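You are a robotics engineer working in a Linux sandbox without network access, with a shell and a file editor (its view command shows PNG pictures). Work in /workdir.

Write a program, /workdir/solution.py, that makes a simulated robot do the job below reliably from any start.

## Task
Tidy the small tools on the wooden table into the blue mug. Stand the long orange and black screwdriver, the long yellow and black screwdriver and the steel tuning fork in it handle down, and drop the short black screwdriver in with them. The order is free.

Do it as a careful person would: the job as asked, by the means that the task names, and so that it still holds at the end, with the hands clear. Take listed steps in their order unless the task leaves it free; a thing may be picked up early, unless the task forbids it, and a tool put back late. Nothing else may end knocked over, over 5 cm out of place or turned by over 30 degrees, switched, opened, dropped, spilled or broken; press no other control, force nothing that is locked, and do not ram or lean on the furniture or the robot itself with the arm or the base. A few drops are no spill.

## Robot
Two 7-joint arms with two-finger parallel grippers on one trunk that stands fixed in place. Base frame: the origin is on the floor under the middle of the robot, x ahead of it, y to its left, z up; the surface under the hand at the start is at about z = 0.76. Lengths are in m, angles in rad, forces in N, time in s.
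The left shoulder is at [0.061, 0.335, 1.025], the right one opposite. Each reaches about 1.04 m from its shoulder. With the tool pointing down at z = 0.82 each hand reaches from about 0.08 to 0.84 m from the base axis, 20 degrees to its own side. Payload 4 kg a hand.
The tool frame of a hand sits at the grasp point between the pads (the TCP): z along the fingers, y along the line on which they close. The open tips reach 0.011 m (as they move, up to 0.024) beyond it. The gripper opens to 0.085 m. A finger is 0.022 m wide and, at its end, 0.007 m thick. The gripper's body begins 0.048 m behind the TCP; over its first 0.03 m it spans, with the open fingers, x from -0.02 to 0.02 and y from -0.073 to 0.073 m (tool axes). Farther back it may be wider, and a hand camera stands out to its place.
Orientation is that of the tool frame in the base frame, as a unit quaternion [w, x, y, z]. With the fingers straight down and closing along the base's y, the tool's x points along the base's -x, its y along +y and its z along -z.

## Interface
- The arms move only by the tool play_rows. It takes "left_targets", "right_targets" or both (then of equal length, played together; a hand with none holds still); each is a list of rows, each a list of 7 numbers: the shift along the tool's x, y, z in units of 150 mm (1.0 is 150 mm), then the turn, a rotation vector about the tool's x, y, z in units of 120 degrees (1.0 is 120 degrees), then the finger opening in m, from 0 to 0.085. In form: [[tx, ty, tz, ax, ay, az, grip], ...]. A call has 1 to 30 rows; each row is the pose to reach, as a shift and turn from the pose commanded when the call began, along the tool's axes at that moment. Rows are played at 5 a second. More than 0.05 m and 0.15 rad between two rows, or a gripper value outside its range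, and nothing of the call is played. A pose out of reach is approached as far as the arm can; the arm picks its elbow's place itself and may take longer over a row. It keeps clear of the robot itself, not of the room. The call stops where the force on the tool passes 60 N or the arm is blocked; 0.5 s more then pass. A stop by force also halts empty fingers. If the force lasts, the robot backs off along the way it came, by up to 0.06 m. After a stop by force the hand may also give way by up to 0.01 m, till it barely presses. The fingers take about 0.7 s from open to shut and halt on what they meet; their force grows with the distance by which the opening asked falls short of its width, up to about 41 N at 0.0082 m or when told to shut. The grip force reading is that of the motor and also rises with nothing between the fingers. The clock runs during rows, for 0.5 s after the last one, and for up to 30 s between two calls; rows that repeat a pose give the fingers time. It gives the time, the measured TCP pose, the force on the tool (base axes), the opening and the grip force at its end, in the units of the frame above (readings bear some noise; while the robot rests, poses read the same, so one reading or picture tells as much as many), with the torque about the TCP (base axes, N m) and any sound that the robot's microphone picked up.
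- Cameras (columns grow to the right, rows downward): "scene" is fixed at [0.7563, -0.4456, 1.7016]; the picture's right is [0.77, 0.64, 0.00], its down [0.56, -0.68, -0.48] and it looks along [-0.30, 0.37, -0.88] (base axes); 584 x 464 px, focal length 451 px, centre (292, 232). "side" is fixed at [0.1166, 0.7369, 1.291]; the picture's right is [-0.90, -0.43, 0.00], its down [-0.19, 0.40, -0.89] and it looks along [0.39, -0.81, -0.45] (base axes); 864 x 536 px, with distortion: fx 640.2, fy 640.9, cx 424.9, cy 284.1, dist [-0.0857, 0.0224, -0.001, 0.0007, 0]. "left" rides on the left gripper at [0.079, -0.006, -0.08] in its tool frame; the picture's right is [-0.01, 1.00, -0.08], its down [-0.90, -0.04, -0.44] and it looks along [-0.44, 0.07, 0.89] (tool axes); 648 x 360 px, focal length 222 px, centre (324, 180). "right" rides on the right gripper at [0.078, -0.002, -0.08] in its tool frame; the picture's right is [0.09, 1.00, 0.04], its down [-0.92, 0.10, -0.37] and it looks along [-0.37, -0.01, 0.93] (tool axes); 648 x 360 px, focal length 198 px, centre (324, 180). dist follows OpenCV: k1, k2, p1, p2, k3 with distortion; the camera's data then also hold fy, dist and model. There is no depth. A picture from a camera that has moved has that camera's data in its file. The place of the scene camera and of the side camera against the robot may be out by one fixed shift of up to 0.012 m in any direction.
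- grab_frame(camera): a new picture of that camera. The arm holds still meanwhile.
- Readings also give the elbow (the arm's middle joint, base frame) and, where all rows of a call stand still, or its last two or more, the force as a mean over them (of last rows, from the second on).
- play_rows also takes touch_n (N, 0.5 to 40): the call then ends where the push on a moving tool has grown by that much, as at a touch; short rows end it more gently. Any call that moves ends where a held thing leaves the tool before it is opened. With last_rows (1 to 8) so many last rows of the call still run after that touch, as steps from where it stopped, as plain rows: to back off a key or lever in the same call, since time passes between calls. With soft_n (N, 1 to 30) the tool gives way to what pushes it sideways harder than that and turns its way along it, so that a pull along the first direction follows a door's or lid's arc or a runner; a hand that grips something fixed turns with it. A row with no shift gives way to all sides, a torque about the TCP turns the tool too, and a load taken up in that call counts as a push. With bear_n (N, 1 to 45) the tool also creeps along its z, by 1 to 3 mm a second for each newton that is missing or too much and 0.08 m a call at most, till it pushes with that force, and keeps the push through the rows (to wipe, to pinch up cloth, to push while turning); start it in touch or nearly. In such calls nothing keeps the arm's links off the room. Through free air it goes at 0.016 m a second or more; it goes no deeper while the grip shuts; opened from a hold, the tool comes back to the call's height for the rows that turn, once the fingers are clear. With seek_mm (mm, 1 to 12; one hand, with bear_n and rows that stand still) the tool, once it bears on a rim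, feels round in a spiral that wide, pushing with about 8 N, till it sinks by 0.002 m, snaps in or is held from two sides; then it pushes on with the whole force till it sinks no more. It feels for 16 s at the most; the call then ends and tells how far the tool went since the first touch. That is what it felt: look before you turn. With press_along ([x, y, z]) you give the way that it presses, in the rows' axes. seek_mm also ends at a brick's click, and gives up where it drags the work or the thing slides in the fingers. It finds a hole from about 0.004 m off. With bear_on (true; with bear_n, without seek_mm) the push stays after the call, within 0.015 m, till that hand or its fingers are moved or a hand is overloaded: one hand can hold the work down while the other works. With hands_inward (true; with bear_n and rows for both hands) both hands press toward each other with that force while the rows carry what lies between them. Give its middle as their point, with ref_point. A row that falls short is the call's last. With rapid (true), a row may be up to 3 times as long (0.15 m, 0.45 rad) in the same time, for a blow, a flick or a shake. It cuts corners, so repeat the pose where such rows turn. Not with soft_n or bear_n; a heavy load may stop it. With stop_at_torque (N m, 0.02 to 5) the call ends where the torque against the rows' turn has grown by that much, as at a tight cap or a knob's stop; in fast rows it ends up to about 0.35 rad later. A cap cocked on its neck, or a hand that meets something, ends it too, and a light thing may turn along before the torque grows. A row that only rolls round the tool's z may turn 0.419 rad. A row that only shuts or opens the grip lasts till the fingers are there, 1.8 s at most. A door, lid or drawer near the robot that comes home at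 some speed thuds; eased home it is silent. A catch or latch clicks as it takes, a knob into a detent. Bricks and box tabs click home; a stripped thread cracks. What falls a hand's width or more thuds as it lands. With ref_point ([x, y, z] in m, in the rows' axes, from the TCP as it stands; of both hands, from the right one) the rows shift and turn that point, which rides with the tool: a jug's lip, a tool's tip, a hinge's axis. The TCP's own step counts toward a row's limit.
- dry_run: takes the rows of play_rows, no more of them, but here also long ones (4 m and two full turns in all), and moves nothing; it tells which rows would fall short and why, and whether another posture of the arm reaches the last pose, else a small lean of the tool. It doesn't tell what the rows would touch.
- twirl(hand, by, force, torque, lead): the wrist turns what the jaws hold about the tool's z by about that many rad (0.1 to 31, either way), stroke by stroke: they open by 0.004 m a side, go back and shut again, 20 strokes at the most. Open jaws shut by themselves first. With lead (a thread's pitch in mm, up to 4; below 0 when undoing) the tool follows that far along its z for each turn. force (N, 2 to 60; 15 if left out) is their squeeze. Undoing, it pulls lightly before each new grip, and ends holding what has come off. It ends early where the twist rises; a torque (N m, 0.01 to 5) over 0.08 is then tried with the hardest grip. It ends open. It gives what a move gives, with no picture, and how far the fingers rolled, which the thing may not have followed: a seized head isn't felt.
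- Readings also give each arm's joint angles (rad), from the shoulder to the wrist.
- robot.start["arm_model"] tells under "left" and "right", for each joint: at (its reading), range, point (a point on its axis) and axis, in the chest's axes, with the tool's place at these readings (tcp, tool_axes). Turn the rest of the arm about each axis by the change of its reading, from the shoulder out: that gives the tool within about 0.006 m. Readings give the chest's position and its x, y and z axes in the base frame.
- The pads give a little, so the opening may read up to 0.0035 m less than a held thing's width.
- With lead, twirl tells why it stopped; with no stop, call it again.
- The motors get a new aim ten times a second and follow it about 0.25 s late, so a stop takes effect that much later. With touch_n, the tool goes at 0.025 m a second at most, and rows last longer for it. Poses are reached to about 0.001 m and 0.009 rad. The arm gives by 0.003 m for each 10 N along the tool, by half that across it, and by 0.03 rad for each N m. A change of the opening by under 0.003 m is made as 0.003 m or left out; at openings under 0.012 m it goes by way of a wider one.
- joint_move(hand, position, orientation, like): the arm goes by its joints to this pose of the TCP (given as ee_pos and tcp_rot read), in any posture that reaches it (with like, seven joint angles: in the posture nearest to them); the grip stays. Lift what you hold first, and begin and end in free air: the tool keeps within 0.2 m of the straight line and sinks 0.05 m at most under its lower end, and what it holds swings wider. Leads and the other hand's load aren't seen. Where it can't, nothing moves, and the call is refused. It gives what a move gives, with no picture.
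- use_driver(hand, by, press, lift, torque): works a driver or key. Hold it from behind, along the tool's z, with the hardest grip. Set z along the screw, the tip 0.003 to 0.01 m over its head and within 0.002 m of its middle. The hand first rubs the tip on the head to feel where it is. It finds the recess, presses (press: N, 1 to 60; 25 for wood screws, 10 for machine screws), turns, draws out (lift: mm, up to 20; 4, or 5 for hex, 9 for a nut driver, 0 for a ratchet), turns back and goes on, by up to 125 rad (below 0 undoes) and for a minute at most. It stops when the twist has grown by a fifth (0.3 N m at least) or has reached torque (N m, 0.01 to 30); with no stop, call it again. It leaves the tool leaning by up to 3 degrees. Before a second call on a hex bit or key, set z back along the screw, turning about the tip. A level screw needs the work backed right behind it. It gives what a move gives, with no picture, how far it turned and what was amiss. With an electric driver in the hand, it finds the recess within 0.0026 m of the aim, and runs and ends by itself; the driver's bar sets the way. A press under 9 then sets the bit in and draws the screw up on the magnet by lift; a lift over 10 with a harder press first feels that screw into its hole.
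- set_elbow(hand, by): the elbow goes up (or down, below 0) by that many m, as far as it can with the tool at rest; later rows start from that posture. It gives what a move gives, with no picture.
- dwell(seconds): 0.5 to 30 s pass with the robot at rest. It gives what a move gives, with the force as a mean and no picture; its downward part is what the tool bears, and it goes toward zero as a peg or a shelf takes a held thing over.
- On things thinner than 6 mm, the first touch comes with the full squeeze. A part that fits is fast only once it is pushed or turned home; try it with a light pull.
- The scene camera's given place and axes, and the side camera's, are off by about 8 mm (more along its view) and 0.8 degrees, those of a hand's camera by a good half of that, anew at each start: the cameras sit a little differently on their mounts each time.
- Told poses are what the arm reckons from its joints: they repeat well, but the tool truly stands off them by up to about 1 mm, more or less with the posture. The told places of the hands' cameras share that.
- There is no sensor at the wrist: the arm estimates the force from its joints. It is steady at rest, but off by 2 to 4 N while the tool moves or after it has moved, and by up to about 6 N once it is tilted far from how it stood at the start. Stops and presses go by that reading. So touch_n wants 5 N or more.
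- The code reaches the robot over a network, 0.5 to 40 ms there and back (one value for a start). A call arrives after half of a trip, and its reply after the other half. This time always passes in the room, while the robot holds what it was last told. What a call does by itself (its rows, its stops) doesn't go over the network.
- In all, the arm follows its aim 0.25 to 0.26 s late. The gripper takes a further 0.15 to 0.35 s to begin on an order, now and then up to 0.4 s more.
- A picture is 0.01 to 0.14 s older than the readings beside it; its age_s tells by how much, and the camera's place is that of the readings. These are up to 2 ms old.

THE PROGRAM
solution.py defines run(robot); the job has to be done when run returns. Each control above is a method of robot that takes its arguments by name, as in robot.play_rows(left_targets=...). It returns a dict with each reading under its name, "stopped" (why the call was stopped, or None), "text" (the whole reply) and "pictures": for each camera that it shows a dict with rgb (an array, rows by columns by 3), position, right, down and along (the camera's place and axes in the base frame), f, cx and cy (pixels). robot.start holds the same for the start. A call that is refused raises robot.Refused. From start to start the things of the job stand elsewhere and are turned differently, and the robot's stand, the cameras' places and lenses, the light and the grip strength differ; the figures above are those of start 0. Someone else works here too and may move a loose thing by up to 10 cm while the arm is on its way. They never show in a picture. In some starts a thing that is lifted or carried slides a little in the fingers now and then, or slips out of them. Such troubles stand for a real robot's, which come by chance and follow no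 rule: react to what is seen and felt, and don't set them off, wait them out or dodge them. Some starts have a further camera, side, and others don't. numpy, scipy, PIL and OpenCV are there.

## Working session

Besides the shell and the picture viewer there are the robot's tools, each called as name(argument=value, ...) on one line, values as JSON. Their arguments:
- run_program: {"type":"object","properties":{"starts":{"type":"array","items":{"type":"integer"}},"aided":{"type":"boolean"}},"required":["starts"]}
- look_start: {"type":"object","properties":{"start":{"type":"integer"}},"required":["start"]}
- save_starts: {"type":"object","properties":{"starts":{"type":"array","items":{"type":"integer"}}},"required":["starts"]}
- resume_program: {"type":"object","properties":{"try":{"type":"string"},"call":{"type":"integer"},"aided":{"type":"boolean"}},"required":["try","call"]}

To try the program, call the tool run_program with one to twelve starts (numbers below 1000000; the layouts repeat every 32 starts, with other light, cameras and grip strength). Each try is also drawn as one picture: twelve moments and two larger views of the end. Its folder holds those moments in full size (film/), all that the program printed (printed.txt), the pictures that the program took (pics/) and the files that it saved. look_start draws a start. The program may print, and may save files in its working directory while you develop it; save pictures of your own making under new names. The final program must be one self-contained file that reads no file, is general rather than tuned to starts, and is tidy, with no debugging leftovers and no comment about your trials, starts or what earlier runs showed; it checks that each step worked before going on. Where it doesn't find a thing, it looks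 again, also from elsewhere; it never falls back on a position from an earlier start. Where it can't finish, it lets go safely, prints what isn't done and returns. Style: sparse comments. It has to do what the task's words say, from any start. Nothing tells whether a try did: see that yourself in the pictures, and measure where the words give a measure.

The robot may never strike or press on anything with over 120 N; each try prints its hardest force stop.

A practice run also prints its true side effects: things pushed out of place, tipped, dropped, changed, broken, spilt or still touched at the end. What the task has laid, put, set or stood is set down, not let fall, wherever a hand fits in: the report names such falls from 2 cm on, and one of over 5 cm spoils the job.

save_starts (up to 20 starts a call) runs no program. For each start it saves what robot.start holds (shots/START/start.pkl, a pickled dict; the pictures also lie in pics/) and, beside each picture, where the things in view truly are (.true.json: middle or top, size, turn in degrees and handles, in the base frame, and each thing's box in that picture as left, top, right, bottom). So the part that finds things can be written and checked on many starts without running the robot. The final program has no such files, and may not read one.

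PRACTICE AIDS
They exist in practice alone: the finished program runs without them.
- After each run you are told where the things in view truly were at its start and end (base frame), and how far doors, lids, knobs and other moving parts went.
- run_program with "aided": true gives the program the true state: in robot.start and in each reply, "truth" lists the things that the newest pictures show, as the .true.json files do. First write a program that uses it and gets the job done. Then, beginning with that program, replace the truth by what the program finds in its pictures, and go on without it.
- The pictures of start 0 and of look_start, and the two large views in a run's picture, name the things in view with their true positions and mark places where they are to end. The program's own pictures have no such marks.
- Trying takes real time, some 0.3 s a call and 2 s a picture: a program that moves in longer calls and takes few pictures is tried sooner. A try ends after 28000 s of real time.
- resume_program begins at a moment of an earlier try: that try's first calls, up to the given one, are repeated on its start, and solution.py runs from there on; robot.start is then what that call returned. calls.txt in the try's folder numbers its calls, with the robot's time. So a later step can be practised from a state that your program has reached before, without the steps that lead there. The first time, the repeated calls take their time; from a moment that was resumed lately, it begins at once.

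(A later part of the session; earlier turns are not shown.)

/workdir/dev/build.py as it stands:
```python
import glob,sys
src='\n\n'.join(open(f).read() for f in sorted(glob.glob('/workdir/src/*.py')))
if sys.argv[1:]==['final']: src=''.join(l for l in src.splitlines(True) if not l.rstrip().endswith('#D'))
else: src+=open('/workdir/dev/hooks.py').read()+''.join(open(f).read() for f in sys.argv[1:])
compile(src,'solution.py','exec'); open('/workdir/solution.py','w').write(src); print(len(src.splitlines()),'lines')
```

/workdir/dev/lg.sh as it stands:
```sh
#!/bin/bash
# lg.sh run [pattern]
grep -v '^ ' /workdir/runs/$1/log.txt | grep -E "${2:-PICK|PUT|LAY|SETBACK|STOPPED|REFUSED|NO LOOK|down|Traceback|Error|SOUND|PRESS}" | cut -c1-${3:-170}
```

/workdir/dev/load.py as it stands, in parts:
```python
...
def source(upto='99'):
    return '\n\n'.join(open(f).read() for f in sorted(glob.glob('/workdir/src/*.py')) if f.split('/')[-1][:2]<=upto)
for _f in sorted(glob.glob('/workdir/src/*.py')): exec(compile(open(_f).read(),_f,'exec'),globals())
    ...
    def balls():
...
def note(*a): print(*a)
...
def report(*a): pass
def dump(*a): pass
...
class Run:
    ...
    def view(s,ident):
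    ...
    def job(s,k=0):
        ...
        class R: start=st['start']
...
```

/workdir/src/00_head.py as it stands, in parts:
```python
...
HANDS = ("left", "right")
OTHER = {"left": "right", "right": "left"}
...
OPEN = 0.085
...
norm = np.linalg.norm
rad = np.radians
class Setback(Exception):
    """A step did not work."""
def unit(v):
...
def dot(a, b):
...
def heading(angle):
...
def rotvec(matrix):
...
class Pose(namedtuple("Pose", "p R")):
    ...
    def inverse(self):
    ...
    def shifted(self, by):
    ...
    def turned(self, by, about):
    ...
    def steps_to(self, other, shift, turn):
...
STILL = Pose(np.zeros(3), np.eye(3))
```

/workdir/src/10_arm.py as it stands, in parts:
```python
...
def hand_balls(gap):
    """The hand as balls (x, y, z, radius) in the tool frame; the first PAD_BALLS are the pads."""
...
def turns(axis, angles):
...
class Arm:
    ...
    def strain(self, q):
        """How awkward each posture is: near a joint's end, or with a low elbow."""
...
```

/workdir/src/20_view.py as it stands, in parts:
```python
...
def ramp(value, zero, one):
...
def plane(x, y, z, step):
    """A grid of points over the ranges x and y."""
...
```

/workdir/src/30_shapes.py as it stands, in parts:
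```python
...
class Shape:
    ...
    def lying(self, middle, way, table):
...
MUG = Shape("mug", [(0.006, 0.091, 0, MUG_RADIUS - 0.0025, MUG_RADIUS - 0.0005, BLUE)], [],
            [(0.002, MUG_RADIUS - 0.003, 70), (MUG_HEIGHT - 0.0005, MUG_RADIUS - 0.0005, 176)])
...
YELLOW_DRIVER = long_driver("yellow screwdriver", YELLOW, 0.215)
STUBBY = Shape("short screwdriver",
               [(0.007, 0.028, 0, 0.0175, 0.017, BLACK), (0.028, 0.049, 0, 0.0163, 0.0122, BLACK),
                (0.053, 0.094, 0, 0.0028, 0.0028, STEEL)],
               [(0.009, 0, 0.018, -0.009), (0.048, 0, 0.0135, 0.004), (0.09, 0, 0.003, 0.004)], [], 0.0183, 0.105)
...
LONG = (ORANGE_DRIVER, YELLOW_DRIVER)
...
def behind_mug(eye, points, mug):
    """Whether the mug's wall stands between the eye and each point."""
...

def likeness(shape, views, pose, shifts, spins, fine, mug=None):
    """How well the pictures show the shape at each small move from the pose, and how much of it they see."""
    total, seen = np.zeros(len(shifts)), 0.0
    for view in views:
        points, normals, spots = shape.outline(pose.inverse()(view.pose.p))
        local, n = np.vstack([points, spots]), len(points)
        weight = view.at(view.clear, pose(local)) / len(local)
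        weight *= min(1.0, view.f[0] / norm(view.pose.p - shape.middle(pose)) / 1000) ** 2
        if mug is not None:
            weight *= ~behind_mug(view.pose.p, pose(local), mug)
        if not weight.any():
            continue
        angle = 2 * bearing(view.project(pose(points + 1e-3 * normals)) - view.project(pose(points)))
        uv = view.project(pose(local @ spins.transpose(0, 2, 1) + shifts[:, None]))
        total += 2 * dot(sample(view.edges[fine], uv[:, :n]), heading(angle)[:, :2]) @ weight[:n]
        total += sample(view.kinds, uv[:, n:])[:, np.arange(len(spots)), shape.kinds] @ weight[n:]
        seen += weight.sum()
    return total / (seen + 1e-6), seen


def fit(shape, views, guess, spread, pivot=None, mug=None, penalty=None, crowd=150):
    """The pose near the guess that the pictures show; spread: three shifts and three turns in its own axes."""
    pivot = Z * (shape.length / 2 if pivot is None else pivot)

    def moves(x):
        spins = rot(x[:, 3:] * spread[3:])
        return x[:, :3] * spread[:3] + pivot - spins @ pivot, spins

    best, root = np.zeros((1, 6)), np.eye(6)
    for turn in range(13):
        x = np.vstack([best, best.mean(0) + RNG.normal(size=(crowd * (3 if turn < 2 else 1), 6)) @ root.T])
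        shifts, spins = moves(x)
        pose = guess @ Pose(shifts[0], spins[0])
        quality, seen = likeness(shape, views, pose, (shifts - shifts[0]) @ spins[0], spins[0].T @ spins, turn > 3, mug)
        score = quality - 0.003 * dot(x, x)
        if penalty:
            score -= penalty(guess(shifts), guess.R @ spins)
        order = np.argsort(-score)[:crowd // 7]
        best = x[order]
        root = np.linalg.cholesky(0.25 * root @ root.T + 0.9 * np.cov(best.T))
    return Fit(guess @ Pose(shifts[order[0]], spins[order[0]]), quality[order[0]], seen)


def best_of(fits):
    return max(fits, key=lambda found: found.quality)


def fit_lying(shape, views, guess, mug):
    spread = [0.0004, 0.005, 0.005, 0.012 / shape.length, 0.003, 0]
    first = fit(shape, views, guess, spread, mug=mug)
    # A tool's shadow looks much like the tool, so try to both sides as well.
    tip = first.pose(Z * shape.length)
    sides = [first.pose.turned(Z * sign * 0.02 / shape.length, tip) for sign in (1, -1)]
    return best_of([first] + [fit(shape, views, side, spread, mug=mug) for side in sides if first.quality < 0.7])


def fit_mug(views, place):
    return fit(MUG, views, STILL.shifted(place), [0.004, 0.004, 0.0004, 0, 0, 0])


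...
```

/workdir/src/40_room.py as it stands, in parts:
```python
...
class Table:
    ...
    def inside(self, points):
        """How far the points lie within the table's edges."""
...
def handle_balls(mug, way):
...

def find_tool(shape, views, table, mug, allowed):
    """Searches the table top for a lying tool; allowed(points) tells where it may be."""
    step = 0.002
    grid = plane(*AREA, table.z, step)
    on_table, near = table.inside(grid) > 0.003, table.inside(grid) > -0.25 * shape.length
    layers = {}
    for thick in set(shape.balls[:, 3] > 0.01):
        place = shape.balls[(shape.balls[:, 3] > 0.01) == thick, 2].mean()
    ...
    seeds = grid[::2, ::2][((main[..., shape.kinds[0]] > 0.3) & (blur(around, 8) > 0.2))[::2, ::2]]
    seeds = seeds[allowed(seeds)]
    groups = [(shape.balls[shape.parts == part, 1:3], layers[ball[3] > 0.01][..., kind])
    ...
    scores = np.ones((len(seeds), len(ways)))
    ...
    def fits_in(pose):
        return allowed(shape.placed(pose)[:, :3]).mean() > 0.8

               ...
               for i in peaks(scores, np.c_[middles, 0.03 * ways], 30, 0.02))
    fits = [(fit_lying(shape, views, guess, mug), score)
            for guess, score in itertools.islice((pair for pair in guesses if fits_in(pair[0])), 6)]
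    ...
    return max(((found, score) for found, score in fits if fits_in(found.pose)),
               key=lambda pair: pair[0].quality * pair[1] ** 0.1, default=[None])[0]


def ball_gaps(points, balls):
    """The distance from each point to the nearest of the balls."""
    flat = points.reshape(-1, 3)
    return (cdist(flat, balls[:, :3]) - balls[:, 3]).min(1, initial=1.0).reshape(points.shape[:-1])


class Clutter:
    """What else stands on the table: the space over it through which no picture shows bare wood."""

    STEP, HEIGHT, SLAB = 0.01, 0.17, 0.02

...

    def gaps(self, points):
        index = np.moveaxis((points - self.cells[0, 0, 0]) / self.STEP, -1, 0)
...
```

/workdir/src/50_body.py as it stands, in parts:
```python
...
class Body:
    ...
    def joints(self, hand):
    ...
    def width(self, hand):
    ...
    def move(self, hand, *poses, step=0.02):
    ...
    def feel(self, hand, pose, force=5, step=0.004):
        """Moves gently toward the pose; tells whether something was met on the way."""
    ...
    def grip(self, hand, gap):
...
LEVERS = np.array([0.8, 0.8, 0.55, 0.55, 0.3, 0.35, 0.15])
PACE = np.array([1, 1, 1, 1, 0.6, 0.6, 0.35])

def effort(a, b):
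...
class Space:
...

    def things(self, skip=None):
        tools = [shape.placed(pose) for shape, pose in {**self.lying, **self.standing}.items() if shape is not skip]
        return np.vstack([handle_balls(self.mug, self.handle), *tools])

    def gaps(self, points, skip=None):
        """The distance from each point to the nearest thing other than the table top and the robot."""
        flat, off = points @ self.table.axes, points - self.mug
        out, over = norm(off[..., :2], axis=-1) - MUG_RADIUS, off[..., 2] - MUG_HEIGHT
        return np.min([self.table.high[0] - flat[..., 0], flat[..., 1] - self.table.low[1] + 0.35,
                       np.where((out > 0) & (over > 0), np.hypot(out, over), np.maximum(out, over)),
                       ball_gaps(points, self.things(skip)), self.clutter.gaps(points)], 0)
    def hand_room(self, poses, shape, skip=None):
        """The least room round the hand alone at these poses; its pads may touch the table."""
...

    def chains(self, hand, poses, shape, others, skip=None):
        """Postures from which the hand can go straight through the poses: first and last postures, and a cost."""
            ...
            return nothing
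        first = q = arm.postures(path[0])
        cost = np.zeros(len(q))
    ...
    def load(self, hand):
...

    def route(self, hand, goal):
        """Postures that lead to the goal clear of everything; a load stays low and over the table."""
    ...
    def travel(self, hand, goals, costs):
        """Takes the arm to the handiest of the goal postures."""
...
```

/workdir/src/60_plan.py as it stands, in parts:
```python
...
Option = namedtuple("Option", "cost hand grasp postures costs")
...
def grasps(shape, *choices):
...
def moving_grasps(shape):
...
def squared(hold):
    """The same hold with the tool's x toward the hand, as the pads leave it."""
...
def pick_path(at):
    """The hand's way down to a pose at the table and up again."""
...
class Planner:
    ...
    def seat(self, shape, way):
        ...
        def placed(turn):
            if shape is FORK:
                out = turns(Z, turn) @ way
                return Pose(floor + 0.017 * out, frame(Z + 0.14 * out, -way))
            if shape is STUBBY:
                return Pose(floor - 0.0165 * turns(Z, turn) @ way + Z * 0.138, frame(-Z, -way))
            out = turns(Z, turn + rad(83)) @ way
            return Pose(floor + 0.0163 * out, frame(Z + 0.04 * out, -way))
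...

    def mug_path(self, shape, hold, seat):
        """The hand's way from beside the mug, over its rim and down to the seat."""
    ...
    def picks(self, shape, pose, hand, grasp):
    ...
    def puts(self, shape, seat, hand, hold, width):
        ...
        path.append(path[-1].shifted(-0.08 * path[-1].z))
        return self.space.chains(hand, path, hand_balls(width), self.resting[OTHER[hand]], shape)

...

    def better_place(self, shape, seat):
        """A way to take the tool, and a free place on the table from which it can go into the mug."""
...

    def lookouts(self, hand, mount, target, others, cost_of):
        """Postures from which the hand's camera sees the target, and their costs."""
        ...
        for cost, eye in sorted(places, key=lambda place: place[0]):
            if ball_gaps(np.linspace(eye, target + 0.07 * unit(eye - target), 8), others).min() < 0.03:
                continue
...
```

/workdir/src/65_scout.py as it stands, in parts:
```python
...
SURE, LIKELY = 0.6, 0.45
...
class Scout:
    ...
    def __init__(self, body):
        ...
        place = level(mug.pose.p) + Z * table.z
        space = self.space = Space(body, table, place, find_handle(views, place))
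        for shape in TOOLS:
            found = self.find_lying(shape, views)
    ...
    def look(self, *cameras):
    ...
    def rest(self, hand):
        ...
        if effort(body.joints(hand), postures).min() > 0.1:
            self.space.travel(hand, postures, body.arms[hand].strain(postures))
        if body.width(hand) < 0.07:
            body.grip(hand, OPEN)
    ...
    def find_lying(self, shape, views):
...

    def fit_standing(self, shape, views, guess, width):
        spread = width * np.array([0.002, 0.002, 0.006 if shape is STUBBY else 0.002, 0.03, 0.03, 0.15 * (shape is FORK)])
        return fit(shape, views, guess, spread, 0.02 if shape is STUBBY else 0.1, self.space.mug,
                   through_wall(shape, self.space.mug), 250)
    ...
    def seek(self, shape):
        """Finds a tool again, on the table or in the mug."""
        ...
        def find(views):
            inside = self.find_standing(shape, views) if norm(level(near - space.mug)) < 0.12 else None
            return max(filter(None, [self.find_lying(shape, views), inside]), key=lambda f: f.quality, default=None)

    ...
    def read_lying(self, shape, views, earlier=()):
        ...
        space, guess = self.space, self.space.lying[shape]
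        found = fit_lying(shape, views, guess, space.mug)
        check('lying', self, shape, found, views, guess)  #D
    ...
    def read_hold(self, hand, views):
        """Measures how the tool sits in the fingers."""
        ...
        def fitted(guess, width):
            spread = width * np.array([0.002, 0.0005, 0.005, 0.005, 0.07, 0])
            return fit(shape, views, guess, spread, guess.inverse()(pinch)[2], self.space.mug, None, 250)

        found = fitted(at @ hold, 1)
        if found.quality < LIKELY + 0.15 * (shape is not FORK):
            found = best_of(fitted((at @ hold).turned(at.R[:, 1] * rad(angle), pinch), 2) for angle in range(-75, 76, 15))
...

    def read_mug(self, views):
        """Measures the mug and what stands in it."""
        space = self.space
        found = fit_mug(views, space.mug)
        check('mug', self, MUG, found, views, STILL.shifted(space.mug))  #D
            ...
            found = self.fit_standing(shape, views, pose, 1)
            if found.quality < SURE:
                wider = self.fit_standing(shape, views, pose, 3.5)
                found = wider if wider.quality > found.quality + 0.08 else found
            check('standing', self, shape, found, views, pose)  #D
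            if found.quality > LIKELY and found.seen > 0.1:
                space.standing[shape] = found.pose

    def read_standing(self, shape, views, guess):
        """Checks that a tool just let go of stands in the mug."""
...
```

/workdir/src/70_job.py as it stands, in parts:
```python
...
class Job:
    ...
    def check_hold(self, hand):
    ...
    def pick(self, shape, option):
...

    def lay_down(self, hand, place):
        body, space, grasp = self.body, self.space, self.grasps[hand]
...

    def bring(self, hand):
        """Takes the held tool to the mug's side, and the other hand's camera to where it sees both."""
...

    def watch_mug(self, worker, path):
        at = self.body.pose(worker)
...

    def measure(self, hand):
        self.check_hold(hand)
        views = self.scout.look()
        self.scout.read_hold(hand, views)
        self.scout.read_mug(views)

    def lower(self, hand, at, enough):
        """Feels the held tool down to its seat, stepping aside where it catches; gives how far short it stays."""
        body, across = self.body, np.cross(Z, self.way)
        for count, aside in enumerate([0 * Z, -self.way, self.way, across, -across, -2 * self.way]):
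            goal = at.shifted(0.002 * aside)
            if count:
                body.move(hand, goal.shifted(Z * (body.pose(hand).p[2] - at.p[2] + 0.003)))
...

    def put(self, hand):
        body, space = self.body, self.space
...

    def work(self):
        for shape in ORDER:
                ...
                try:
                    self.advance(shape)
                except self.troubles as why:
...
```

```bash
cd /workdir && python3 - <<'EOF'
def sub(p,*pairs):
    p='/workdir/'+p; s=open(p).read()
    for a,b in pairs:
        if isinstance(a,tuple): a=s[s.index(a[0]):s.index(a[1],s.index(a[0]))] if a[1] else s[s.index(a[0]):]
        assert s.count(a)>=1,(p,a); s=s.replace(a,b)
    open(p,'w').write(s)
import inspect
open('/workdir/dev/sub.py','w').write('''def sub(p,*pairs):
    p='/workdir/'+p; s=open(p).read()
    for a,b in pairs:
        if isinstance(a,tuple): a=s[s.index(a[0]):s.index(a[1],s.index(a[0]))] if a[1] else s[s.index(a[0]):]
        assert s.count(a)>=1,(p,a); s=s.replace(a,b)
    open(p,'w').write(s)
''')
sub('src/30_shapes.py',
('''def likeness(shape, views, pose, shifts, spins, fine, mug=None):''','''def screen(mug, balls):
    """A test of which points the mug or the balls hide from an eye."""
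    def hidden(eye, points):
        rays, centres = unit(points - eye), balls[:, :3] - eye
        along = rays @ centres.T
        hit = (dot(centres, centres) - along ** 2 < balls[:, 3] ** 2) & (along < norm(points - eye, axis=1)[:, None])
        return hit.any(1) | (mug is not None and behind_mug(eye, points, mug))
    return hidden


def likeness(shape, views, pose, shifts, spins, fine, hidden):'''),
('''        if mug is not None:
            weight *= ~behind_mug(view.pose.p, pose(local), mug)
''','''        if hidden:
            weight *= ~hidden(view.pose.p, pose(local))
'''),
("spread, pivot=None, mug=None, penalty","spread, pivot=None, hidden=None, penalty"),
("        quality, seen = likeness(shape, views, pose, (shifts - shifts[0]) @ spins[0], spins[0].T @ spins, turn > 3, mug)\n",
 "        quality, seen = likeness(shape, views, pose, (shifts - shifts[0]) @ spins[0], spins[0].T @ spins,\n                                 turn > 3, hidden)\n"),
('''def best_of(fits):
    return max(fits, key=lambda found: found.quality)
''','''def evidence(found):
    return (found.quality - 0.35) * np.sqrt(found.seen)


def best_of(fits):
    return max(filter(None, fits), key=evidence, default=None)
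'''),
("def fit_lying(shape, views, guess, mug):","def fit_lying(shape, views, guess, hidden):"),
("spread, mug=mug)","spread, None, hidden)"),
("def fit_mug(views, place):","def fit_mug(views, place, hidden=None):"),
("[0.004, 0.004, 0.0004, 0, 0, 0])","[0.004, 0.004, 0.0004, 0, 0, 0], None, hidden)"))
sub('src/40_room.py',
('''def find_tool(shape, views, table, mug, allowed):
    """Searches the table top for a lying tool; allowed(points) tells where it may be."""
''','''def ball_gaps(points, balls):
    """The distance from each point to the nearest of the balls."""
    flat = points.reshape(-1, 3)
    return (cdist(flat, balls[:, :3]) - balls[:, 3]).min(1, initial=1.0).reshape(points.shape[:-1])


def find_tool(shape, views, table, mug, others):
    """Searches the table top for a tool that lies clear of the mug and the others."""
    taken = np.vstack([others, MUG.placed(STILL.shifted(mug))])
'''),
("seeds[allowed(seeds)]","seeds[ball_gaps(seeds, taken) > 0.002]"),
("return allowed(shape.placed(pose)[:, :3]).mean() > 0.8","return (ball_gaps(shape.placed(pose)[:, :3], taken) > 0.002).mean() > 0.8"),
("fit_lying(shape, views, guess, mug)","fit_lying(shape, views, guess, screen(mug, others))"),
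('''default=[None])[0]


def ball_gaps(points, balls):
    """The distance from each point to the nearest of the balls."""
    flat = points.reshape(-1, 3)
    return (cdist(flat, balls[:, :3]) - balls[:, 3]).min(1, initial=1.0).reshape(points.shape[:-1])
''','''default=[None])[0]
'''))
sub('src/50_body.py',
(("    def things(self","    def gaps(self"),'''    def things(self, skip=None):
        tools = [shape.placed(pose) for shape, pose in {**self.lying, **self.standing}.items() if shape is not skip]
        return np.vstack([handle_balls(self.mug, self.handle), *tools])

    def screen(self, shape):
        """What may hide the shape from a camera."""
        held = [tool.placed(self.body.pose(hand) @ hold) for hand, (tool, hold) in self.held.items() if tool is not shape]
        return screen(None if shape is MUG else self.mug, np.vstack([self.things(shape), *held]))

'''),
("def chains(self, hand, poses, shape, others, skip=None):","def chains(self, hand, poses, shape, others, skip=None, first=None):"),
("first = q = arm.postures(path[0])","first = q = arm.postures(path[0]) if first is None else first"),
('''    def route(self''','''    def slide(self, hand, pose):
        """Moves the hand straight to a pose nearby, if that way is clear."""
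        body = self.body
        shape = np.vstack([hand_balls(body.width(hand)), *self.load(hand)]) - BRUSH
        if self.hand_room(body.pose(hand).steps_to(pose, 0.01, 0.05), shape) < 0:
            raise Setback("something is in the hand's way")
        body.move(hand, pose)

    def route(self'''),
("def chains(self, hand, poses, shape, others, skip=None, first=None):","def chains(self, hand, poses, shape, others, skip=None):"),
("first = q = arm.postures(path[0]) if first is None else first","first = q = arm.postures(path[0])"),
("PACE = np","BRUSH = np.array([0, 0, 0, 0.003])\nPACE = np"))
sub('src/60_plan.py',
("out = turns(Z, turn) @ way\n                return Pose(floor + 0.017","out = turns(Z, turn + rad(5)) @ way\n                return Pose(floor + 0.017"),
("turn + rad(83)","turn + rad(70)"),
("        return self.space.chains(hand, path, hand_balls(width), self.resting","        return self.space.chains(hand, path, hand_balls(width) - BRUSH / 2, self.resting"),
(("    def better_place","    def lookouts"),'''    def takes(self, shape):
        """Ways to take the tool only to lay it down elsewhere."""
        found = []
        for hand in HANDS:
            tried = ((grasp, *self.picks(shape, self.space.lying[shape], hand, grasp)) for grasp in moving_grasps(shape))
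            able = (Option(g.cost + costs.min(), hand, g, q, costs) for g, q, _, costs in tried if len(q))
            found += itertools.islice(able, 16)
        return sorted(found, key=lambda option: option.cost)

    def landings(self, shape, hand, grasp, seat):
        """Free places on the table for the held tool, first those from which it can best go to the seat."""
        space, table, pose = self.space, self.space.table, self.body.pose(hand) @ grasp.hold
        places = [shape.lying(middle, way, table.z) for way in heading(rad(np.arange(0, 360, 30)))
                  for middle in plane((0.3, 0.8), (-0.3, 0.3), 0, 0.04).reshape(-1, 3)]
        points = np.array([place(shape.balls[::3, :3]) for place in places])
        room = np.minimum(space.gaps(points + 0.01 * Z, shape), table.inside(points) - 0.03).min(1)
        change = [norm(shape.middle(place) - shape.middle(pose)) + 0.05 * norm(place.z - pose.z) for place in places]
        rating = ramp(room, 0.09, 0.03) + 2 * np.array(change)
        found = []
        for k in [k for k in np.argsort(rating) if room[k] > 0.025][:200]:
            postures, _, costs = self.picks(shape, places[k], hand, grasp)
            if len(postures):
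                onward = min([option.cost for option in self.options(shape, places[k], [seat])[0]], default=50)
                total = rating[k] + (costs + 0.5 * effort(self.body.joints(hand), postures)).min() + onward
                found.append((total, places[k], postures, costs))
            if sum(entry[0] < 50 for entry in found) >= 10 or len(found) >= 40:
                break
        return [entry[1:] for entry in sorted(found, key=lambda entry: entry[0])]

'''),
("target + 0.07 * unit(eye - target), 8), others).min() < 0.03","target + 0.1 * unit(eye - target), 8), others).min() < 0.025"))
sub('src/65_scout.py',
(("        space = self.space\n        taken","    def fit_standing"),'''        return find_tool(shape, views, self.space.table, self.space.mug, self.space.things(shape))

'''),
("else 0.1, self.space.mug,","else 0.1, self.space.screen(shape),"),
("return max(filter(None, [self.find_lying(shape, views), inside]), key=lambda f: f.quality, default=None)","return best_of([self.find_lying(shape, views), inside])"),
("guess, space.mug)","guess, space.screen(shape))"),
("[2], self.space.mug, None, 250)","[2], self.space.screen(shape), None, 250)"),
(("        if found.quality < LIKELY + 0.15","    def read_mug"),'''        if found.quality < SURE:
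            swung = best_of(fitted((at @ hold).turned(at.R[:, 1] * angle, pinch), 2) for angle in rad(range(-45, 46, 15)))
            found = swung if evidence(swung) > max(evidence(found), 0.1) + 0.1 else found
        check('held', self, shape, found, views, at @ hold)  #D
        if found.quality > LIKELY:
            self.space.held[hand] = shape, at.inverse() @ found.pose

'''),
("found = fit_mug(views, space.mug)","found = fit_mug(views, space.mug, space.screen(MUG))"),
('''            self.space.travel(hand, postures, body.arms[hand].strain(postures))
        if body.width(hand) < 0.07:''','''            self.space.travel(hand, postures, body.arms[hand].strain(postures))
        if body.width(hand) < 0.07 and hand not in self.space.held:'''))
sub('src/70_job.py',
(("    def lay_down","    def mug_path"),'''    def lay_down(self, hand):
        body, space = self.body, self.space
        shape, hold = space.held[hand]
        seat = self.planner.seat(shape, self.way)
        self.scout.rest(OTHER[hand])
        for hold in hold, self.grasps[hand].hold:
            grasp = self.grasps[hand]._replace(hold=squared(hold))
            for place, postures, costs in self.planner.landings(shape, hand, grasp, seat)[:1]:
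                note('LAY', shape.name, shape.middle(place))  #D
                space.travel(hand, postures, costs)
                self.check_hold(hand)
                above, near, at = pick_path(place @ grasp.hold.inverse())
                body.move(hand, near)
                body.feel(hand, at, 8)
                body.grip(hand, grasp.gap)
                del space.held[hand]
                space.lying[shape] = place
                body.move(hand, near, above, step=0.012)
                return
        raise Setback(f"there is no room to lay the {shape.name} down")

'''),
(("    def bring(self","    def watch_mug"),''),
(("    def measure(self","    def lower"),'''    def measure(self, hand):
        """Looks at the held tool and the mug; gives the hand's poses over the rim and at the seat."""
        self.check_hold(hand)
        views = self.scout.look()
        self.scout.read_hold(hand, views)
        self.scout.read_mug(views)
        _, over, at = self.mug_path(hand)
        if norm(rotvec(self.body.pose(hand).R.T @ over.R)) > rad(12):
            raise Setback("the tool has turned in the fingers")
        return over, at

'''),
(("    def put(self","    def work"),'''    def put(self, hand, postures, costs):
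        body, space = self.body, self.space
        shape = space.held[hand][0]
        note('PUT', shape.name); dump('put', self)  #D
        self.scout.rest(OTHER[hand])
        space.travel(hand, postures, costs)
        self.watch_mug(hand, self.mug_path(hand))
        for _ in range(2):
            over, at = self.measure(hand)
            space.slide(hand, over)
        if self.lower(hand, at, 0.012 if shape is STUBBY else 0.006) > (0.016 if shape is STUBBY else 0.035):
            body.move(hand, over, step=0.008)
            raise Setback(f"the {shape.name} does not go into the mug")
        if shape in LONG and any(tool in space.standing for tool in LONG) and STUBBY not in space.standing:
            # Leaning the second handle away opens the gap for the short screwdriver.
            butt = (body.pose(hand) @ space.held[hand][1])(0.016 * Z)
            body.feel(hand, body.pose(hand).turned(rad(11) * np.cross(Z, self.way), butt).shifted(0.001 * Z), 8)
        self.let_go(hand)

    def let_go(self, hand):
        """Leaves the held tool in the mug, and looks at how it stands."""
        body, space = self.body, self.space
        report(self)  #D
        for more in 0.006, 0.012:
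            body.grip(hand, self.grasps[hand].width + more)
        shape, hold = space.held.pop(hand)
        guess = space.standing[shape] = (body.pose(hand) @ hold).shifted(-0.03 * Z * (shape is STUBBY))
        back = body.pose(hand).shifted(-0.08 * body.pose(hand).z)
        body.move(hand, back, step=0.008)
        body.gap[hand] = OPEN
        body.move(hand, back.shifted(0.03 * Z), step=0.008)
        views = self.scout.look()
        report(self)  #D
        self.scout.read_mug(views)
        self.scout.read_standing(shape, views, guess)

    def advance(self, shape, setbacks):
        """Takes the next step toward having the tool in the mug."""
        space, planner = self.space, self.planner
        seat = planner.seat(shape, self.way)
        if space.held:
            (hand, (_, hold)), = space.held.items()
            self.check_hold(hand)
            postures, _, costs = planner.puts(shape, seat, hand, hold, self.body.width(hand))
            if len(postures):
                self.put(hand, postures, costs)
            else:
                self.lay_down(hand)
        elif shape in space.lying:
            options = planner.options(shape, space.lying[shape], [seat])[0] or planner.takes(shape)
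            if not options:
                raise Setback(f"no hand can get at the {shape.name}")
            self.pick(shape, options[max(0, setbacks - 2) % len(options)])
        else:
            self.scout.seek(shape)

'''),
("self.advance(shape)","self.advance(shape, setbacks)"))
EOF
python3 dev/build.py
cat > /tmp/a.py <<'EOF'
exec(open('/workdir/dev/load.py').read())
r=Run('020_start13'); k=[i for i,s in enumerate(r.states) if s['tag']=='put'][3]; j=r.job(k)
def check(tag,job,shape,f,v,g): print(tag,shape.name,round(f.quality,2),round(f.seen,2),np.degrees(rotvec(g.R.T@f.pose.R)).round())
for n in (46,51):
    j.body.pose=lambda h: Pose(*r.checks[n]['hands'][h])
    V=r.views(n); j.scout.read_hold('right',V); j.scout.read_mug(V)
EOF
python3 /tmp/a.py
```

```text
1595 lines
held short screwdriver 0.72 1.45 [ 0. -4.  0.]
mug mug 0.9 0.66 [0. 0. 0.]
standing tuning fork 0.72 0.3 [ 6. -3. -7.]
standing orange screwdriver 0.72 0.55 [-0.  1.  0.]
standing yellow screwdriver 0.71 0.56 [-1. -1.  0.]
held short screwdriver 0.58 1.48 [0. 3. 0.]
mug mug 0.95 0.64 [0. 0. 0.]
standing tuning fork 0.68 0.29 [ 1. -0.  2.]
standing orange screwdriver 0.71 0.74 [-1. -0.  0.]
standing yellow screwdriver 0.69 0.77 [ 2.  1. -0.]
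```

```bash
cd /workdir && sed -i 's/0.012 if shape is STUBBY else 0.006/0.005/' src/70_job.py && python3 dev/build.py
```

```text
1595 lines
```

run_program(starts=[1,3,4,5], aided=true)

```text
start 1: the program ran to its end; ended at 377 s after 208 calls; force stops 0; side effects: none; picture: runs/021_start1/film.png
truly, at the start (base frame, m): cross screwdriver middle [0.516, 0.131, 0.77], turned -160.0 degrees; mug middle [0.714, 0.154, 0.803], turned 141.0 degrees; flat screwdriver middle [0.828, -0.099, 0.771], turned 66.0 degrees; tuning fork middle [0.399, 0.043, 0.758], turned -162.0 degrees; stubby screwdriver middle [0.356, -0.057, 0.772], turned -16.0 degrees; trumpet middle [0.411, 0.481, 0.813], turned -86.0 degrees; trumpet third valve middle [0.466, 0.48, 0.779], slid to -0.0 (shut 0.0, open 0.015); kitchen scale middle [0.463, -0.193, 0.764], turned -83.0 degrees; kitchen scale tare button middle [0.384, -0.258, 0.774], slid to -0.0 (shut 0.0, open 0.002); trumpet second valve middle [0.465, 0.505, 0.778], slid to -0.0 (shut 0.0, open 0.015); trumpet first valve middle [0.463, 0.53, 0.778], slid to -0.0 (shut 0.0, open 0.015); trumpet case lid middle [0.654, 0.621, 0.893], turned to -0.0 degrees (shut 0.0, open 92.0)
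truly, at the end (base frame, m): cross screwdriver middle [0.727, 0.158, 0.864], turned -175.0 degrees; mug middle [0.714, 0.153, 0.803], turned 140.0 degrees; flat screwdriver middle [0.749, 0.129, 0.868], turned 16.0 degrees; tuning fork middle [0.755, 0.148, 0.823], turned 14.0 degrees; stubby screwdriver middle [0.704, 0.139, 0.813], turned 157.0 degrees; trumpet middle [0.411, 0.481, 0.813], turned -86.0 degrees; kitchen scale tare button middle [0.384, -0.258, 0.774], slid to -0.0 (shut 0.0, open 0.002)
truly, parts that move: trumpet third valve slides from 0 (shut) to 15 (open) mm: -0 at the start, -0 to -0 on the way, -0 at the end; kitchen scale tare button slides from 0 (shut) to 2 (open) mm: -0 at the start, -0 to -0 on the way, -0 at the end; trumpet second valve slides from 0 (shut) to 15 (open) mm: -0 at the start, -0 to -0 on the way, -0 at the end; trumpet first valve slides from 0 (shut) to 15 (open) mm: -0 at the start, -0 to -0 on the way, -0 at the end; trumpet case lid turns from 0 (shut) to 92 (open) degrees: -0 at the start, -0 to -0 on the way, -0 at the end

start 3: the program ran to its end; ended at 311 s after 175 calls; force stops 0; side effects: none; picture: runs/021_start3/film.png
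truly, at the start (base frame, m): cross screwdriver middle [0.366, 0.061, 0.773], turned -17.0 degrees; mug middle [0.568, 0.096, 0.805], turned -10.0 degrees; flat screwdriver middle [0.743, -0.168, 0.773], turned -43.0 degrees; tuning fork middle [0.28, 0.18, 0.76], turned 126.0 degrees; stubby screwdriver middle [0.362, -0.102, 0.774], turned 106.0 degrees; kitchen scale middle [0.446, -0.323, 0.766], turned -90.0 degrees; kitchen scale tare button middle [0.36, -0.378, 0.777], slid to -0.0 (shut 0.0, open 0.002); trumpet middle [0.403, 0.605, 0.816], turned -71.0 degrees
truly, at the end (base frame, m): cross screwdriver middle [0.534, 0.107, 0.866], turned -124.0 degrees; mug middle [0.567, 0.096, 0.805], turned -11.0 degrees; flat screwdriver middle [0.571, 0.107, 0.87], turned 64.0 degrees; tuning fork middle [0.556, 0.126, 0.825], turned 74.0 degrees; stubby screwdriver middle [0.542, 0.076, 0.826], turned -128.0 degrees; kitchen scale tare button middle [0.36, -0.378, 0.777], slid to -0.0 (shut 0.0, open 0.002); trumpet middle [0.403, 0.605, 0.816], turned -71.0 degrees; kitchen scale middle [0.446, -0.323, 0.766], turned -90.0 degrees
truly, parts that move: kitchen scale tare button slides from 0 (shut) to 2 (open) mm: -0 at the start, -0 to -0 on the way, -0 at the end; trumpet third valve slides from 0 (shut) to 15 (open) mm: -0 at the start, -0 to -0 on the way, -0 at the end; trumpet case lid turns from 0 (shut) to 92 (open) degrees: -0 at the start, -0 to -0 on the way, -0 at the end; trumpet second valve slides from 0 (shut) to 15 (open) mm: -0 at the start, -0 to -0 on the way, -0 at the end; trumpet first valve slides from 0 (shut) to 15 (open) mm: -0 at the start, -0 to -0 on the way, -0 at the end

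start 4: the program ran to its end; ended at 338 s after 181 calls; force stops 0; side effects: none; picture: runs/021_start4/film.png
truly, at the start (base frame, m): cross screwdriver middle [0.431, 0.151, 0.784], turned 5.0 degrees; mug middle [0.639, -0.042, 0.817], turned 45.0 degrees; flat screwdriver middle [0.682, -0.191, 0.785], turned 166.0 degrees; tuning fork middle [0.327, -0.033, 0.772], turned 141.0 degrees; stubby screwdriver middle [0.344, -0.161, 0.786], turned 169.0 degrees; kitchen scale middle [0.45, -0.295, 0.778], turned -39.0 degrees; kitchen scale tare button middle [0.439, -0.397, 0.788], slid to -0.0 (shut 0.0, open 0.002)
truly, at the end (base frame, m): cross screwdriver middle [0.629, -0.037, 0.878], turned 144.0 degrees; mug middle [0.639, -0.042, 0.817], turned 45.0 degrees; flat screwdriver middle [0.639, -0.073, 0.883], turned -11.0 degrees; tuning fork middle [0.653, -0.054, 0.837], turned -1.0 degrees; stubby screwdriver middle [0.602, -0.053, 0.832], turned 135.0 degrees; kitchen scale tare button middle [0.439, -0.397, 0.788], slid to -0.0 (shut 0.0, open 0.002); kitchen scale middle [0.45, -0.295, 0.778], turned -39.0 degrees; trumpet middle [0.487, 0.6, 0.827], turned -83.0 degrees
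truly, parts that move: kitchen scale tare button slides from 0 (shut) to 2 (open) mm: -0 at the start, -0 to -0 on the way, -0 at the end; trumpet third valve slides from 0 (shut) to 15 (open) mm: -0 at the start, -0 to -0 on the way, -0 at the end; trumpet second valve slides from 0 (shut) to 15 (open) mm: -0 at the start, -0 to -0 on the way, -0 at the end; trumpet case lid turns from 0 (shut) to 92 (open) degrees: -0 at the start, -0 to -0 on the way, -0 at the end

start 5: the program ran to its end; ended at 663 s after 319 calls; force stops 0; side effects: none; picture: runs/021_start5/film.png
truly, at the start (base frame, m): cross screwdriver middle [0.6, 0.118, 0.776], turned -125.0 degrees; mug middle [0.84, -0.113, 0.808], turned -28.0 degrees; flat screwdriver middle [0.881, 0.038, 0.776], turned 29.0 degrees; tuning fork middle [0.534, -0.109, 0.763], turned -171.0 degrees; stubby screwdriver middle [0.523, -0.025, 0.777], turned 156.0 degrees; kitchen scale tare button middle [0.484, -0.358, 0.78], slid to -0.0 (shut 0.0, open 0.002); kitchen scale middle [0.57, -0.303, 0.769], turned -90.0 degrees
truly, at the end (base frame, m): cross screwdriver middle [0.83, -0.089, 0.869], turned 146.0 degrees; mug middle [0.84, -0.113, 0.808], turned -28.0 degrees; flat screwdriver middle [0.655, 0.055, 0.776], turned 116.0 degrees; tuning fork middle [0.85, -0.111, 0.828], turned -19.0 degrees; stubby screwdriver middle [0.809, -0.115, 0.815], turned 155.0 degrees; kitchen scale tare button middle [0.484, -0.358, 0.78], slid to -0.0 (shut 0.0, open 0.002)
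truly, parts that move: kitchen scale tare button slides from 0 (shut) to 2 (open) mm: -0 at the start, -0 to -0 on the way, -0 at the end; trumpet third valve slides from 0 (shut) to 15 (open) mm: -0 at the start, -0 to -0 on the way, -0 at the end
```

```bash
cd /workdir; for s in 1 3 4; do echo = $s; dev/lg.sh 021_start$s 'SETBACK|LAY|NO LOOK|REFUS|down' 110; grep TRUE runs/021_start$s/log.txt | tail -3 | cut -c14-; done; echo = 5; dev/lg.sh 021_start5 'PICK|PUT|LAY|SETB' 110; grep -h 'held' runs/021_*/log.txt | grep ' q ' | awk '{print $5,$7,$9}' | sort | awk '{a[$1]=a[$1]" "$2} END{for(k in a) print k,a[k]}'
```

```text
= 1
[47 103s] down [ 0.0001 -0.0004  0.0012] [-2.4, 1.2, 2.3] 0.02
[84 170s] down [-0.0003 -0.0005 -0.0014] [-0.7, 1.3, -1.8] 0.006
[107 204s] LAY yellow screwdriver [ 0.6601 -0.0601  0.7668]
[108 210s] SETBACK stopped (right hand): the held thing left the tool; the commanded pose is now the measured 
[108 210s] SETBACK the yellow screwdriver slipped out of the fingers
[140 264s] down [-0.0002  0.0007  0.0067] [-2.8, 1.4, -1.6] 0.006
[142 266s] down [-0.0016 -0.0004  0.0005] [-3.6, 2.4, 3.4] 0.006
[166 301s] SETBACK the short screwdriver is not where it was
[194 347s] down [ 0.0004  0.0006 -0.0017] [-1.0, 0.4, -2.1] 0.0361
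TRUE mug [-0. -1.  0.] 0 | cros [ 7 15 52] [  2  15 109] 93 | flat [  3 -18  55] [ 16 -17 113] 99 | tuni [28  0 68] 83
TRUE mug [-0. -1.  0.] 0 | cros [ 7 15 52] [  2  15 109] 93 | flat [  3 -18  55] [ 16 -17 113] 99 | tuni [28  0 68] 83 | stub [-18  -1 124] [-20  -2  98] 85
TRUE mug [-0. -1.  0.] 0 | cros [ 7 15 52] [  4  16 109] 93 | flat [  4 -18  55] [ 17 -18 113] 100 | tuni [28 -1 68] 83 | stub [-19   0  83] [-23   4  58] 79
= 3
[48 103s] down [ 0.0002 -0.     -0.0019] [3.7, -4.4, 0.6] 0.02
[85 171s] down [-0.0001 -0.     -0.0003] [3.3, -4.3, 2.4] 0.0059
[121 225s] down [ 0.0001 -0.0004  0.0632] [2.2, -4.6, 1.1] 0.0059
[123 227s] down [-0.0007 -0.0015  0.0632] [3.5, -3.2, -0.6] 0.0059
[125 232s] down [ 0.001   0.002  -0.0009] [3.0, -4.3, 2.0] 0.0059
[162 288s] down [ 0.0004 -0.0008 -0.0021] [1.9, -3.9, 0.1] 0.0356
TRUE mug [-1.  0.  0.] 0 | cros [ 7 16 53] [  3  17 109] 93 | flat [ -1 -16  55] [ 13 -19 113] 76 | tuni [27  1 68] 82
TRUE mug [-1.  0.  0.] 0 | cros [ 7 16 53] [  3  17 109] 93 | flat [ -1 -16  55] [ 13 -19 113] 76 | tuni [27  1 68] 82 | stub [-17  -2 122] [-21  -2  97] 84
TRUE mug [-1.  0.  0.] 0 | cros [ 7 16 53] [  3  17 109] 93 | flat [ -1 -16  55] [ 13 -19 113] 76 | tuni [27  1 68] 82 | stub [-19  -1  94] [-25   1  69] 77
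= 4
[48 102s] down [-0.0003  0.0004  0.0012] [1.4, 1.9, 1.4] 0.02
[90 176s] down [ 0.0001  0.0001 -0.0006] [-0.1, 2.4, 0.0] 0.006
[129 244s] down [-0.0007 -0.      0.0023] [0.8, 0.7, -0.4] 0.006
[167 308s] down [ 0.0004  0.0005 -0.0027] [1.4, 1.6, -3.6] 0.0355
TRUE mug [0. 0. 0.] 0 | cros [ 6 17 52] [  3  20 109] 93 | flat [  3 -16  54] [ 13 -18 114] 80 | tuni [27  1 68] 81
TRUE mug [0. 0. 0.] 0 | cros [ 6 17 52] [  3  20 109] 93 | flat [  3 -16  54] [ 13 -18 114] 80 | tuni [27  1 68] 81 | stub [-15   0 121] [-18   0  95] 84
TRUE mug [0. 0. 0.] 0 | cros [ 6 16 52] [  3  18 109] 93 | flat [  3 -16  54] [ 13 -18 114] 80 | tuni [27  1 68] 81 | stub [-18  -3  87] [-24   2  63] 77
= 5
[16 14s] PICK tuning fork right 1.75 [-1.  0.  0.]
[31 72s] PUT tuning fork
[54 109s] PICK orange screwdriver left 0.9 [-0.9848  0.     -0.1736]
[70 138s] PUT orange screwdriver
[93 176s] PICK yellow screwdriver left 1.46 [-0.9187  0.2985  0.2588]
[110 209s] LAY yellow screwdriver [0.6999 0.0999 0.7724]
[116 221s] PICK yellow screwdriver left 1.56 [-0.9848  0.1736  0.    ]
[127 234s] PUT yellow screwdriver
[142 261s] SETBACK something is in the hand's way
[142 261s] PUT yellow screwdriver
[153 292s] SETBACK something is in the hand's way
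[153 292s] PUT yellow screwdriver
[163 320s] SETBACK something is in the hand's way
[163 320s] PUT yellow screwdriver
[173 349s] SETBACK something is in the hand's way
[173 349s] PUT yellow screwdriver
[183 378s] SETBACK something is in the hand's way
[183 378s] PUT yellow screwdriver
[193 407s] SETBACK something is in the hand's way
[193 407s] PUT yellow screwdriver
[203 436s] SETBACK something is in the hand's way
[203 436s] PUT yellow screwdriver
[213 465s] SETBACK something is in the hand's way
[216 479s] LAY yellow screwdriver [0.6601 0.0599 0.7724]
[223 505s] PICK short screwdriver right 1.92 [-0.9613  0.      0.2756]
[236 522s] SETBACK the short screwdriver is not where it was
[249 547s] PICK short screwdriver right 1.95 [-0.9613  0.      0.2756]
[260 568s] SETBACK the short screwdriver is not where it was
[274 588s] PICK short screwdriver right 1.95 [-0.9613  0.      0.2756]
[288 611s] PUT short screwdriver
[310 644s] SETBACK the short screwdriver is not where it was put
orange  0.78 0.80 0.82 0.85 0.85 0.89 0.89 0.96
yellow  0.72 0.77 0.79 0.79 0.79 0.80 0.81 0.81 0.82 0.83 0.83 0.83 0.89 0.93 0.93
short  0.53 0.58 0.60 0.62 0.65 0.65 0.71 0.73
tuning  0.42 0.52 0.56 0.58 0.58 0.62 0.63 0.64
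```

View /workdir/runs/021_start4/film.png

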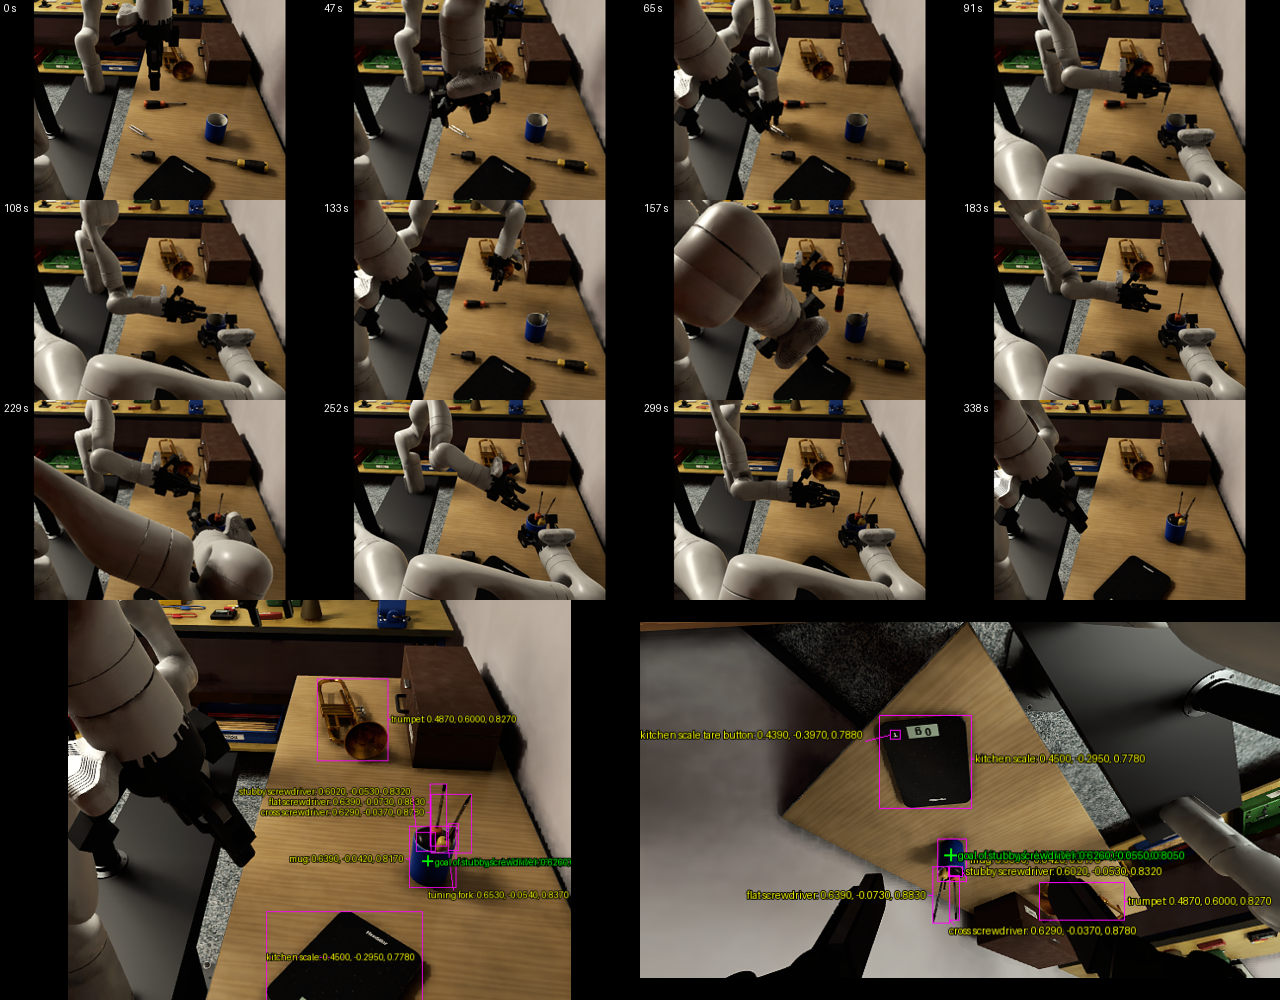

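```bash
cd /workdir && dev/lg.sh 021_start5 . 150 | awk -F'[[ ]' '($2>=138 && $2<=142) || ($2>=223 && $2<=288) || $2>=310' | grep -v 'candid\|mug mug'
cat > /tmp/a.py <<'EOF'
exec(open('/workdir/dev/load.py').read())
r=Run('021_start5'); k=[i for i,s in enumerate(r.states) if s['tag']=='setback'][0]; j=r.job(k); sp=j.space; b=j.body
over=j.mug_path('left')[1]; print(j.planner.seat(YELLOW_DRIVER,j.way).p-sp.mug, j.way, over.p-b.pose('left').p)
shape=np.vstack([hand_balls(b.width('left')),*sp.load('left')])
for P in b.pose('left').steps_to(over,.01,.05):
    g=sp.gaps(P(shape[:,:3]))-shape[:,3]; print(g.min(),g.argmin(),len(shape),P(shape[g.argmin(),:3])-sp.mug)
EOF
python3 /tmp/a.py
```

```text
[138 259s] #30 held yellow q 0.79 seen 1.59 d [-1  0  0] [0 0 0] H [ 0  0 46]
[138 259s] #32 standing tuning q 0.71 seen 0.64 d [-2  2  1] [ 0  1 -3] ERR [ 3.7 -1.2  6.5] AT [[27, 2, 29], [33, -1, 102]]
[138 259s] #33 standing orange q 0.63 seen 0.84 d [-1 -2  1] [-1  0  0] H [ 1  2 48] AT [[6, 16, 20], [6, 15, 94]]
[142 261s] #34 held yellow q 0.89 seen 1.60 d [-1  0  2] [0 0 0] H [ 0 -1 45]
[142 261s] #36 standing tuning q 0.71 seen 0.61 d [-3 -1 -1] [-3  2 -4] ERR [ 3.2 -2.7  5.6] AT [[29, 3, 28], [32, -4, 101]]
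[142 261s] #37 standing orange q 0.48 seen 0.25 d [-8  0 23] [-11   0   0] H [ 9 -3 25] AT [[14, 13, 43], [14, -3, 115]]
[142 261s] SETBACK something is in the hand's way
[142 261s] PUT yellow screwdriver
[223 505s] PICK short screwdriver right 1.92 [-0.9613  0.      0.2756]
[233 519s] #66 lying short  q 0.84 seen 1.08 d [ 0  0 -1] [0 0 0] H [-1 -1 20]
[235 520s] #67 lying short  q 0.18 seen 0.95 d [  0 -27  22] [-18   0   1] H [ -7   0 -57]
[236 522s] SETBACK the short screwdriver is not where it was
[239 522s] #68 search short  q 0.40 seen 0.04 d [0 0 0] [0 0 0] H [  26 -478  191]
[244 531s] #69 search short  q 0.40 seen 0.04 d [0 0 0] [0 0 0] H [  26 -477  191]
[249 547s] #70 search short  q 0.85 seen 2.61 d [0 0 0] [0 0 0] H [ 0  0 20]
[249 547s] PICK short screwdriver right 1.95 [-0.9613  0.      0.2756]
[254 560s] #71 lying short  q 0.82 seen 1.08 d [0 1 0] [0 0 0] H [ 0 -1 20]
[256 562s] #72 lying short  q 0.71 seen 1.00 d [ 0 -1  0] [0 0 0] H [ 0  0 20]
[259 565s] #73 lying short  q 0.50 seen 1.00 d [ 1  0 -2] [ 0  0 -1] H [-1  0 22]
[260 568s] SETBACK the short screwdriver is not where it was
[263 568s] #74 search short  q 0.42 seen 0.03 d [0 0 0] [0 0 0] H [  22 -504   30]
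[268 576s] #75 search short  q 0.42 seen 0.03 d [0 0 0] [0 0 0] H [  22 -506   54]
[274 588s] #76 search short  q 0.84 seen 2.46 d [0 0 0] [0 0 0] H [ 0  0 20]
[274 588s] PICK short screwdriver right 1.95 [-0.9613  0.      0.2756]
[281 602s] #77 lying short  q 0.81 seen 1.09 d [0 0 0] [0 0 0] H [ 0 -1 20]
[283 604s] #78 lying short  q 0.72 seen 1.00 d [ 0  0 -1] [0 0 0] H [-1  0 20]
[286 607s] #79 lying short  q 0.52 seen 1.00 d [ 1  0 -1] [ 0  0 -1] H [-1  0 21]
[287 609s] width 0.036 [-0.0001 -0.0007  0.0009]
[288 611s] PUT short screwdriver
[310 644s]   TRUE mug [0. 0. 0.] 0 | cros [ 6 15 53] [  1  17 109] 93 | tuni [26  1 68] 81 | stub [ -6 -15  81] [-12 -14  55] 79
[310 644s] #89 standing tuning q 0.70 seen 0.77 d [ 1 -5 -2] [-1 -1  8] ERR [ 4.3  4.4 -0.1] AT [[27, 10, 22], [32, 2, 96]]
[310 644s] #90 standing orange q 0.74 seen 1.06 d [-1  4 -1] [2 0 0] H [-1  0 47] AT [[5, 14, 21], [6, 15, 95]]
[310 644s] #91 standing short  q 0.33 seen 0.74 d [ 3  4 -5] [-2  0  0] H [-13 -16  37] AT [[-19, -1, 102], [-18, 1, 28]]
[310 644s] #92 standing short  q 0.38 seen 1.35 d [  7  -7 -21] [  1 -10   0] H [-7 -3 56] AT [[-19, -12, 118], [-6, -14, 45]]
[310 644s] SETBACK the short screwdriver is not where it was put
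[313 644s] #93 search short  q 0.66 seen 0.62 d [0 0 0] [0 0 0] H [-1 -8 27]
[319 663s] end
[-0.016 -0.001  0.006] [ 0.966 -0.259  0.   ] [-0.015  0.019 -0.001]
-0.0050590992357206835 61 92 [-0.008 -0.011  0.135]
-0.0019130430999590511 61 92 [-0.013 -0.006  0.135]
0.0023029484096670667 61 92 [-0.017 -0.001  0.135]
```

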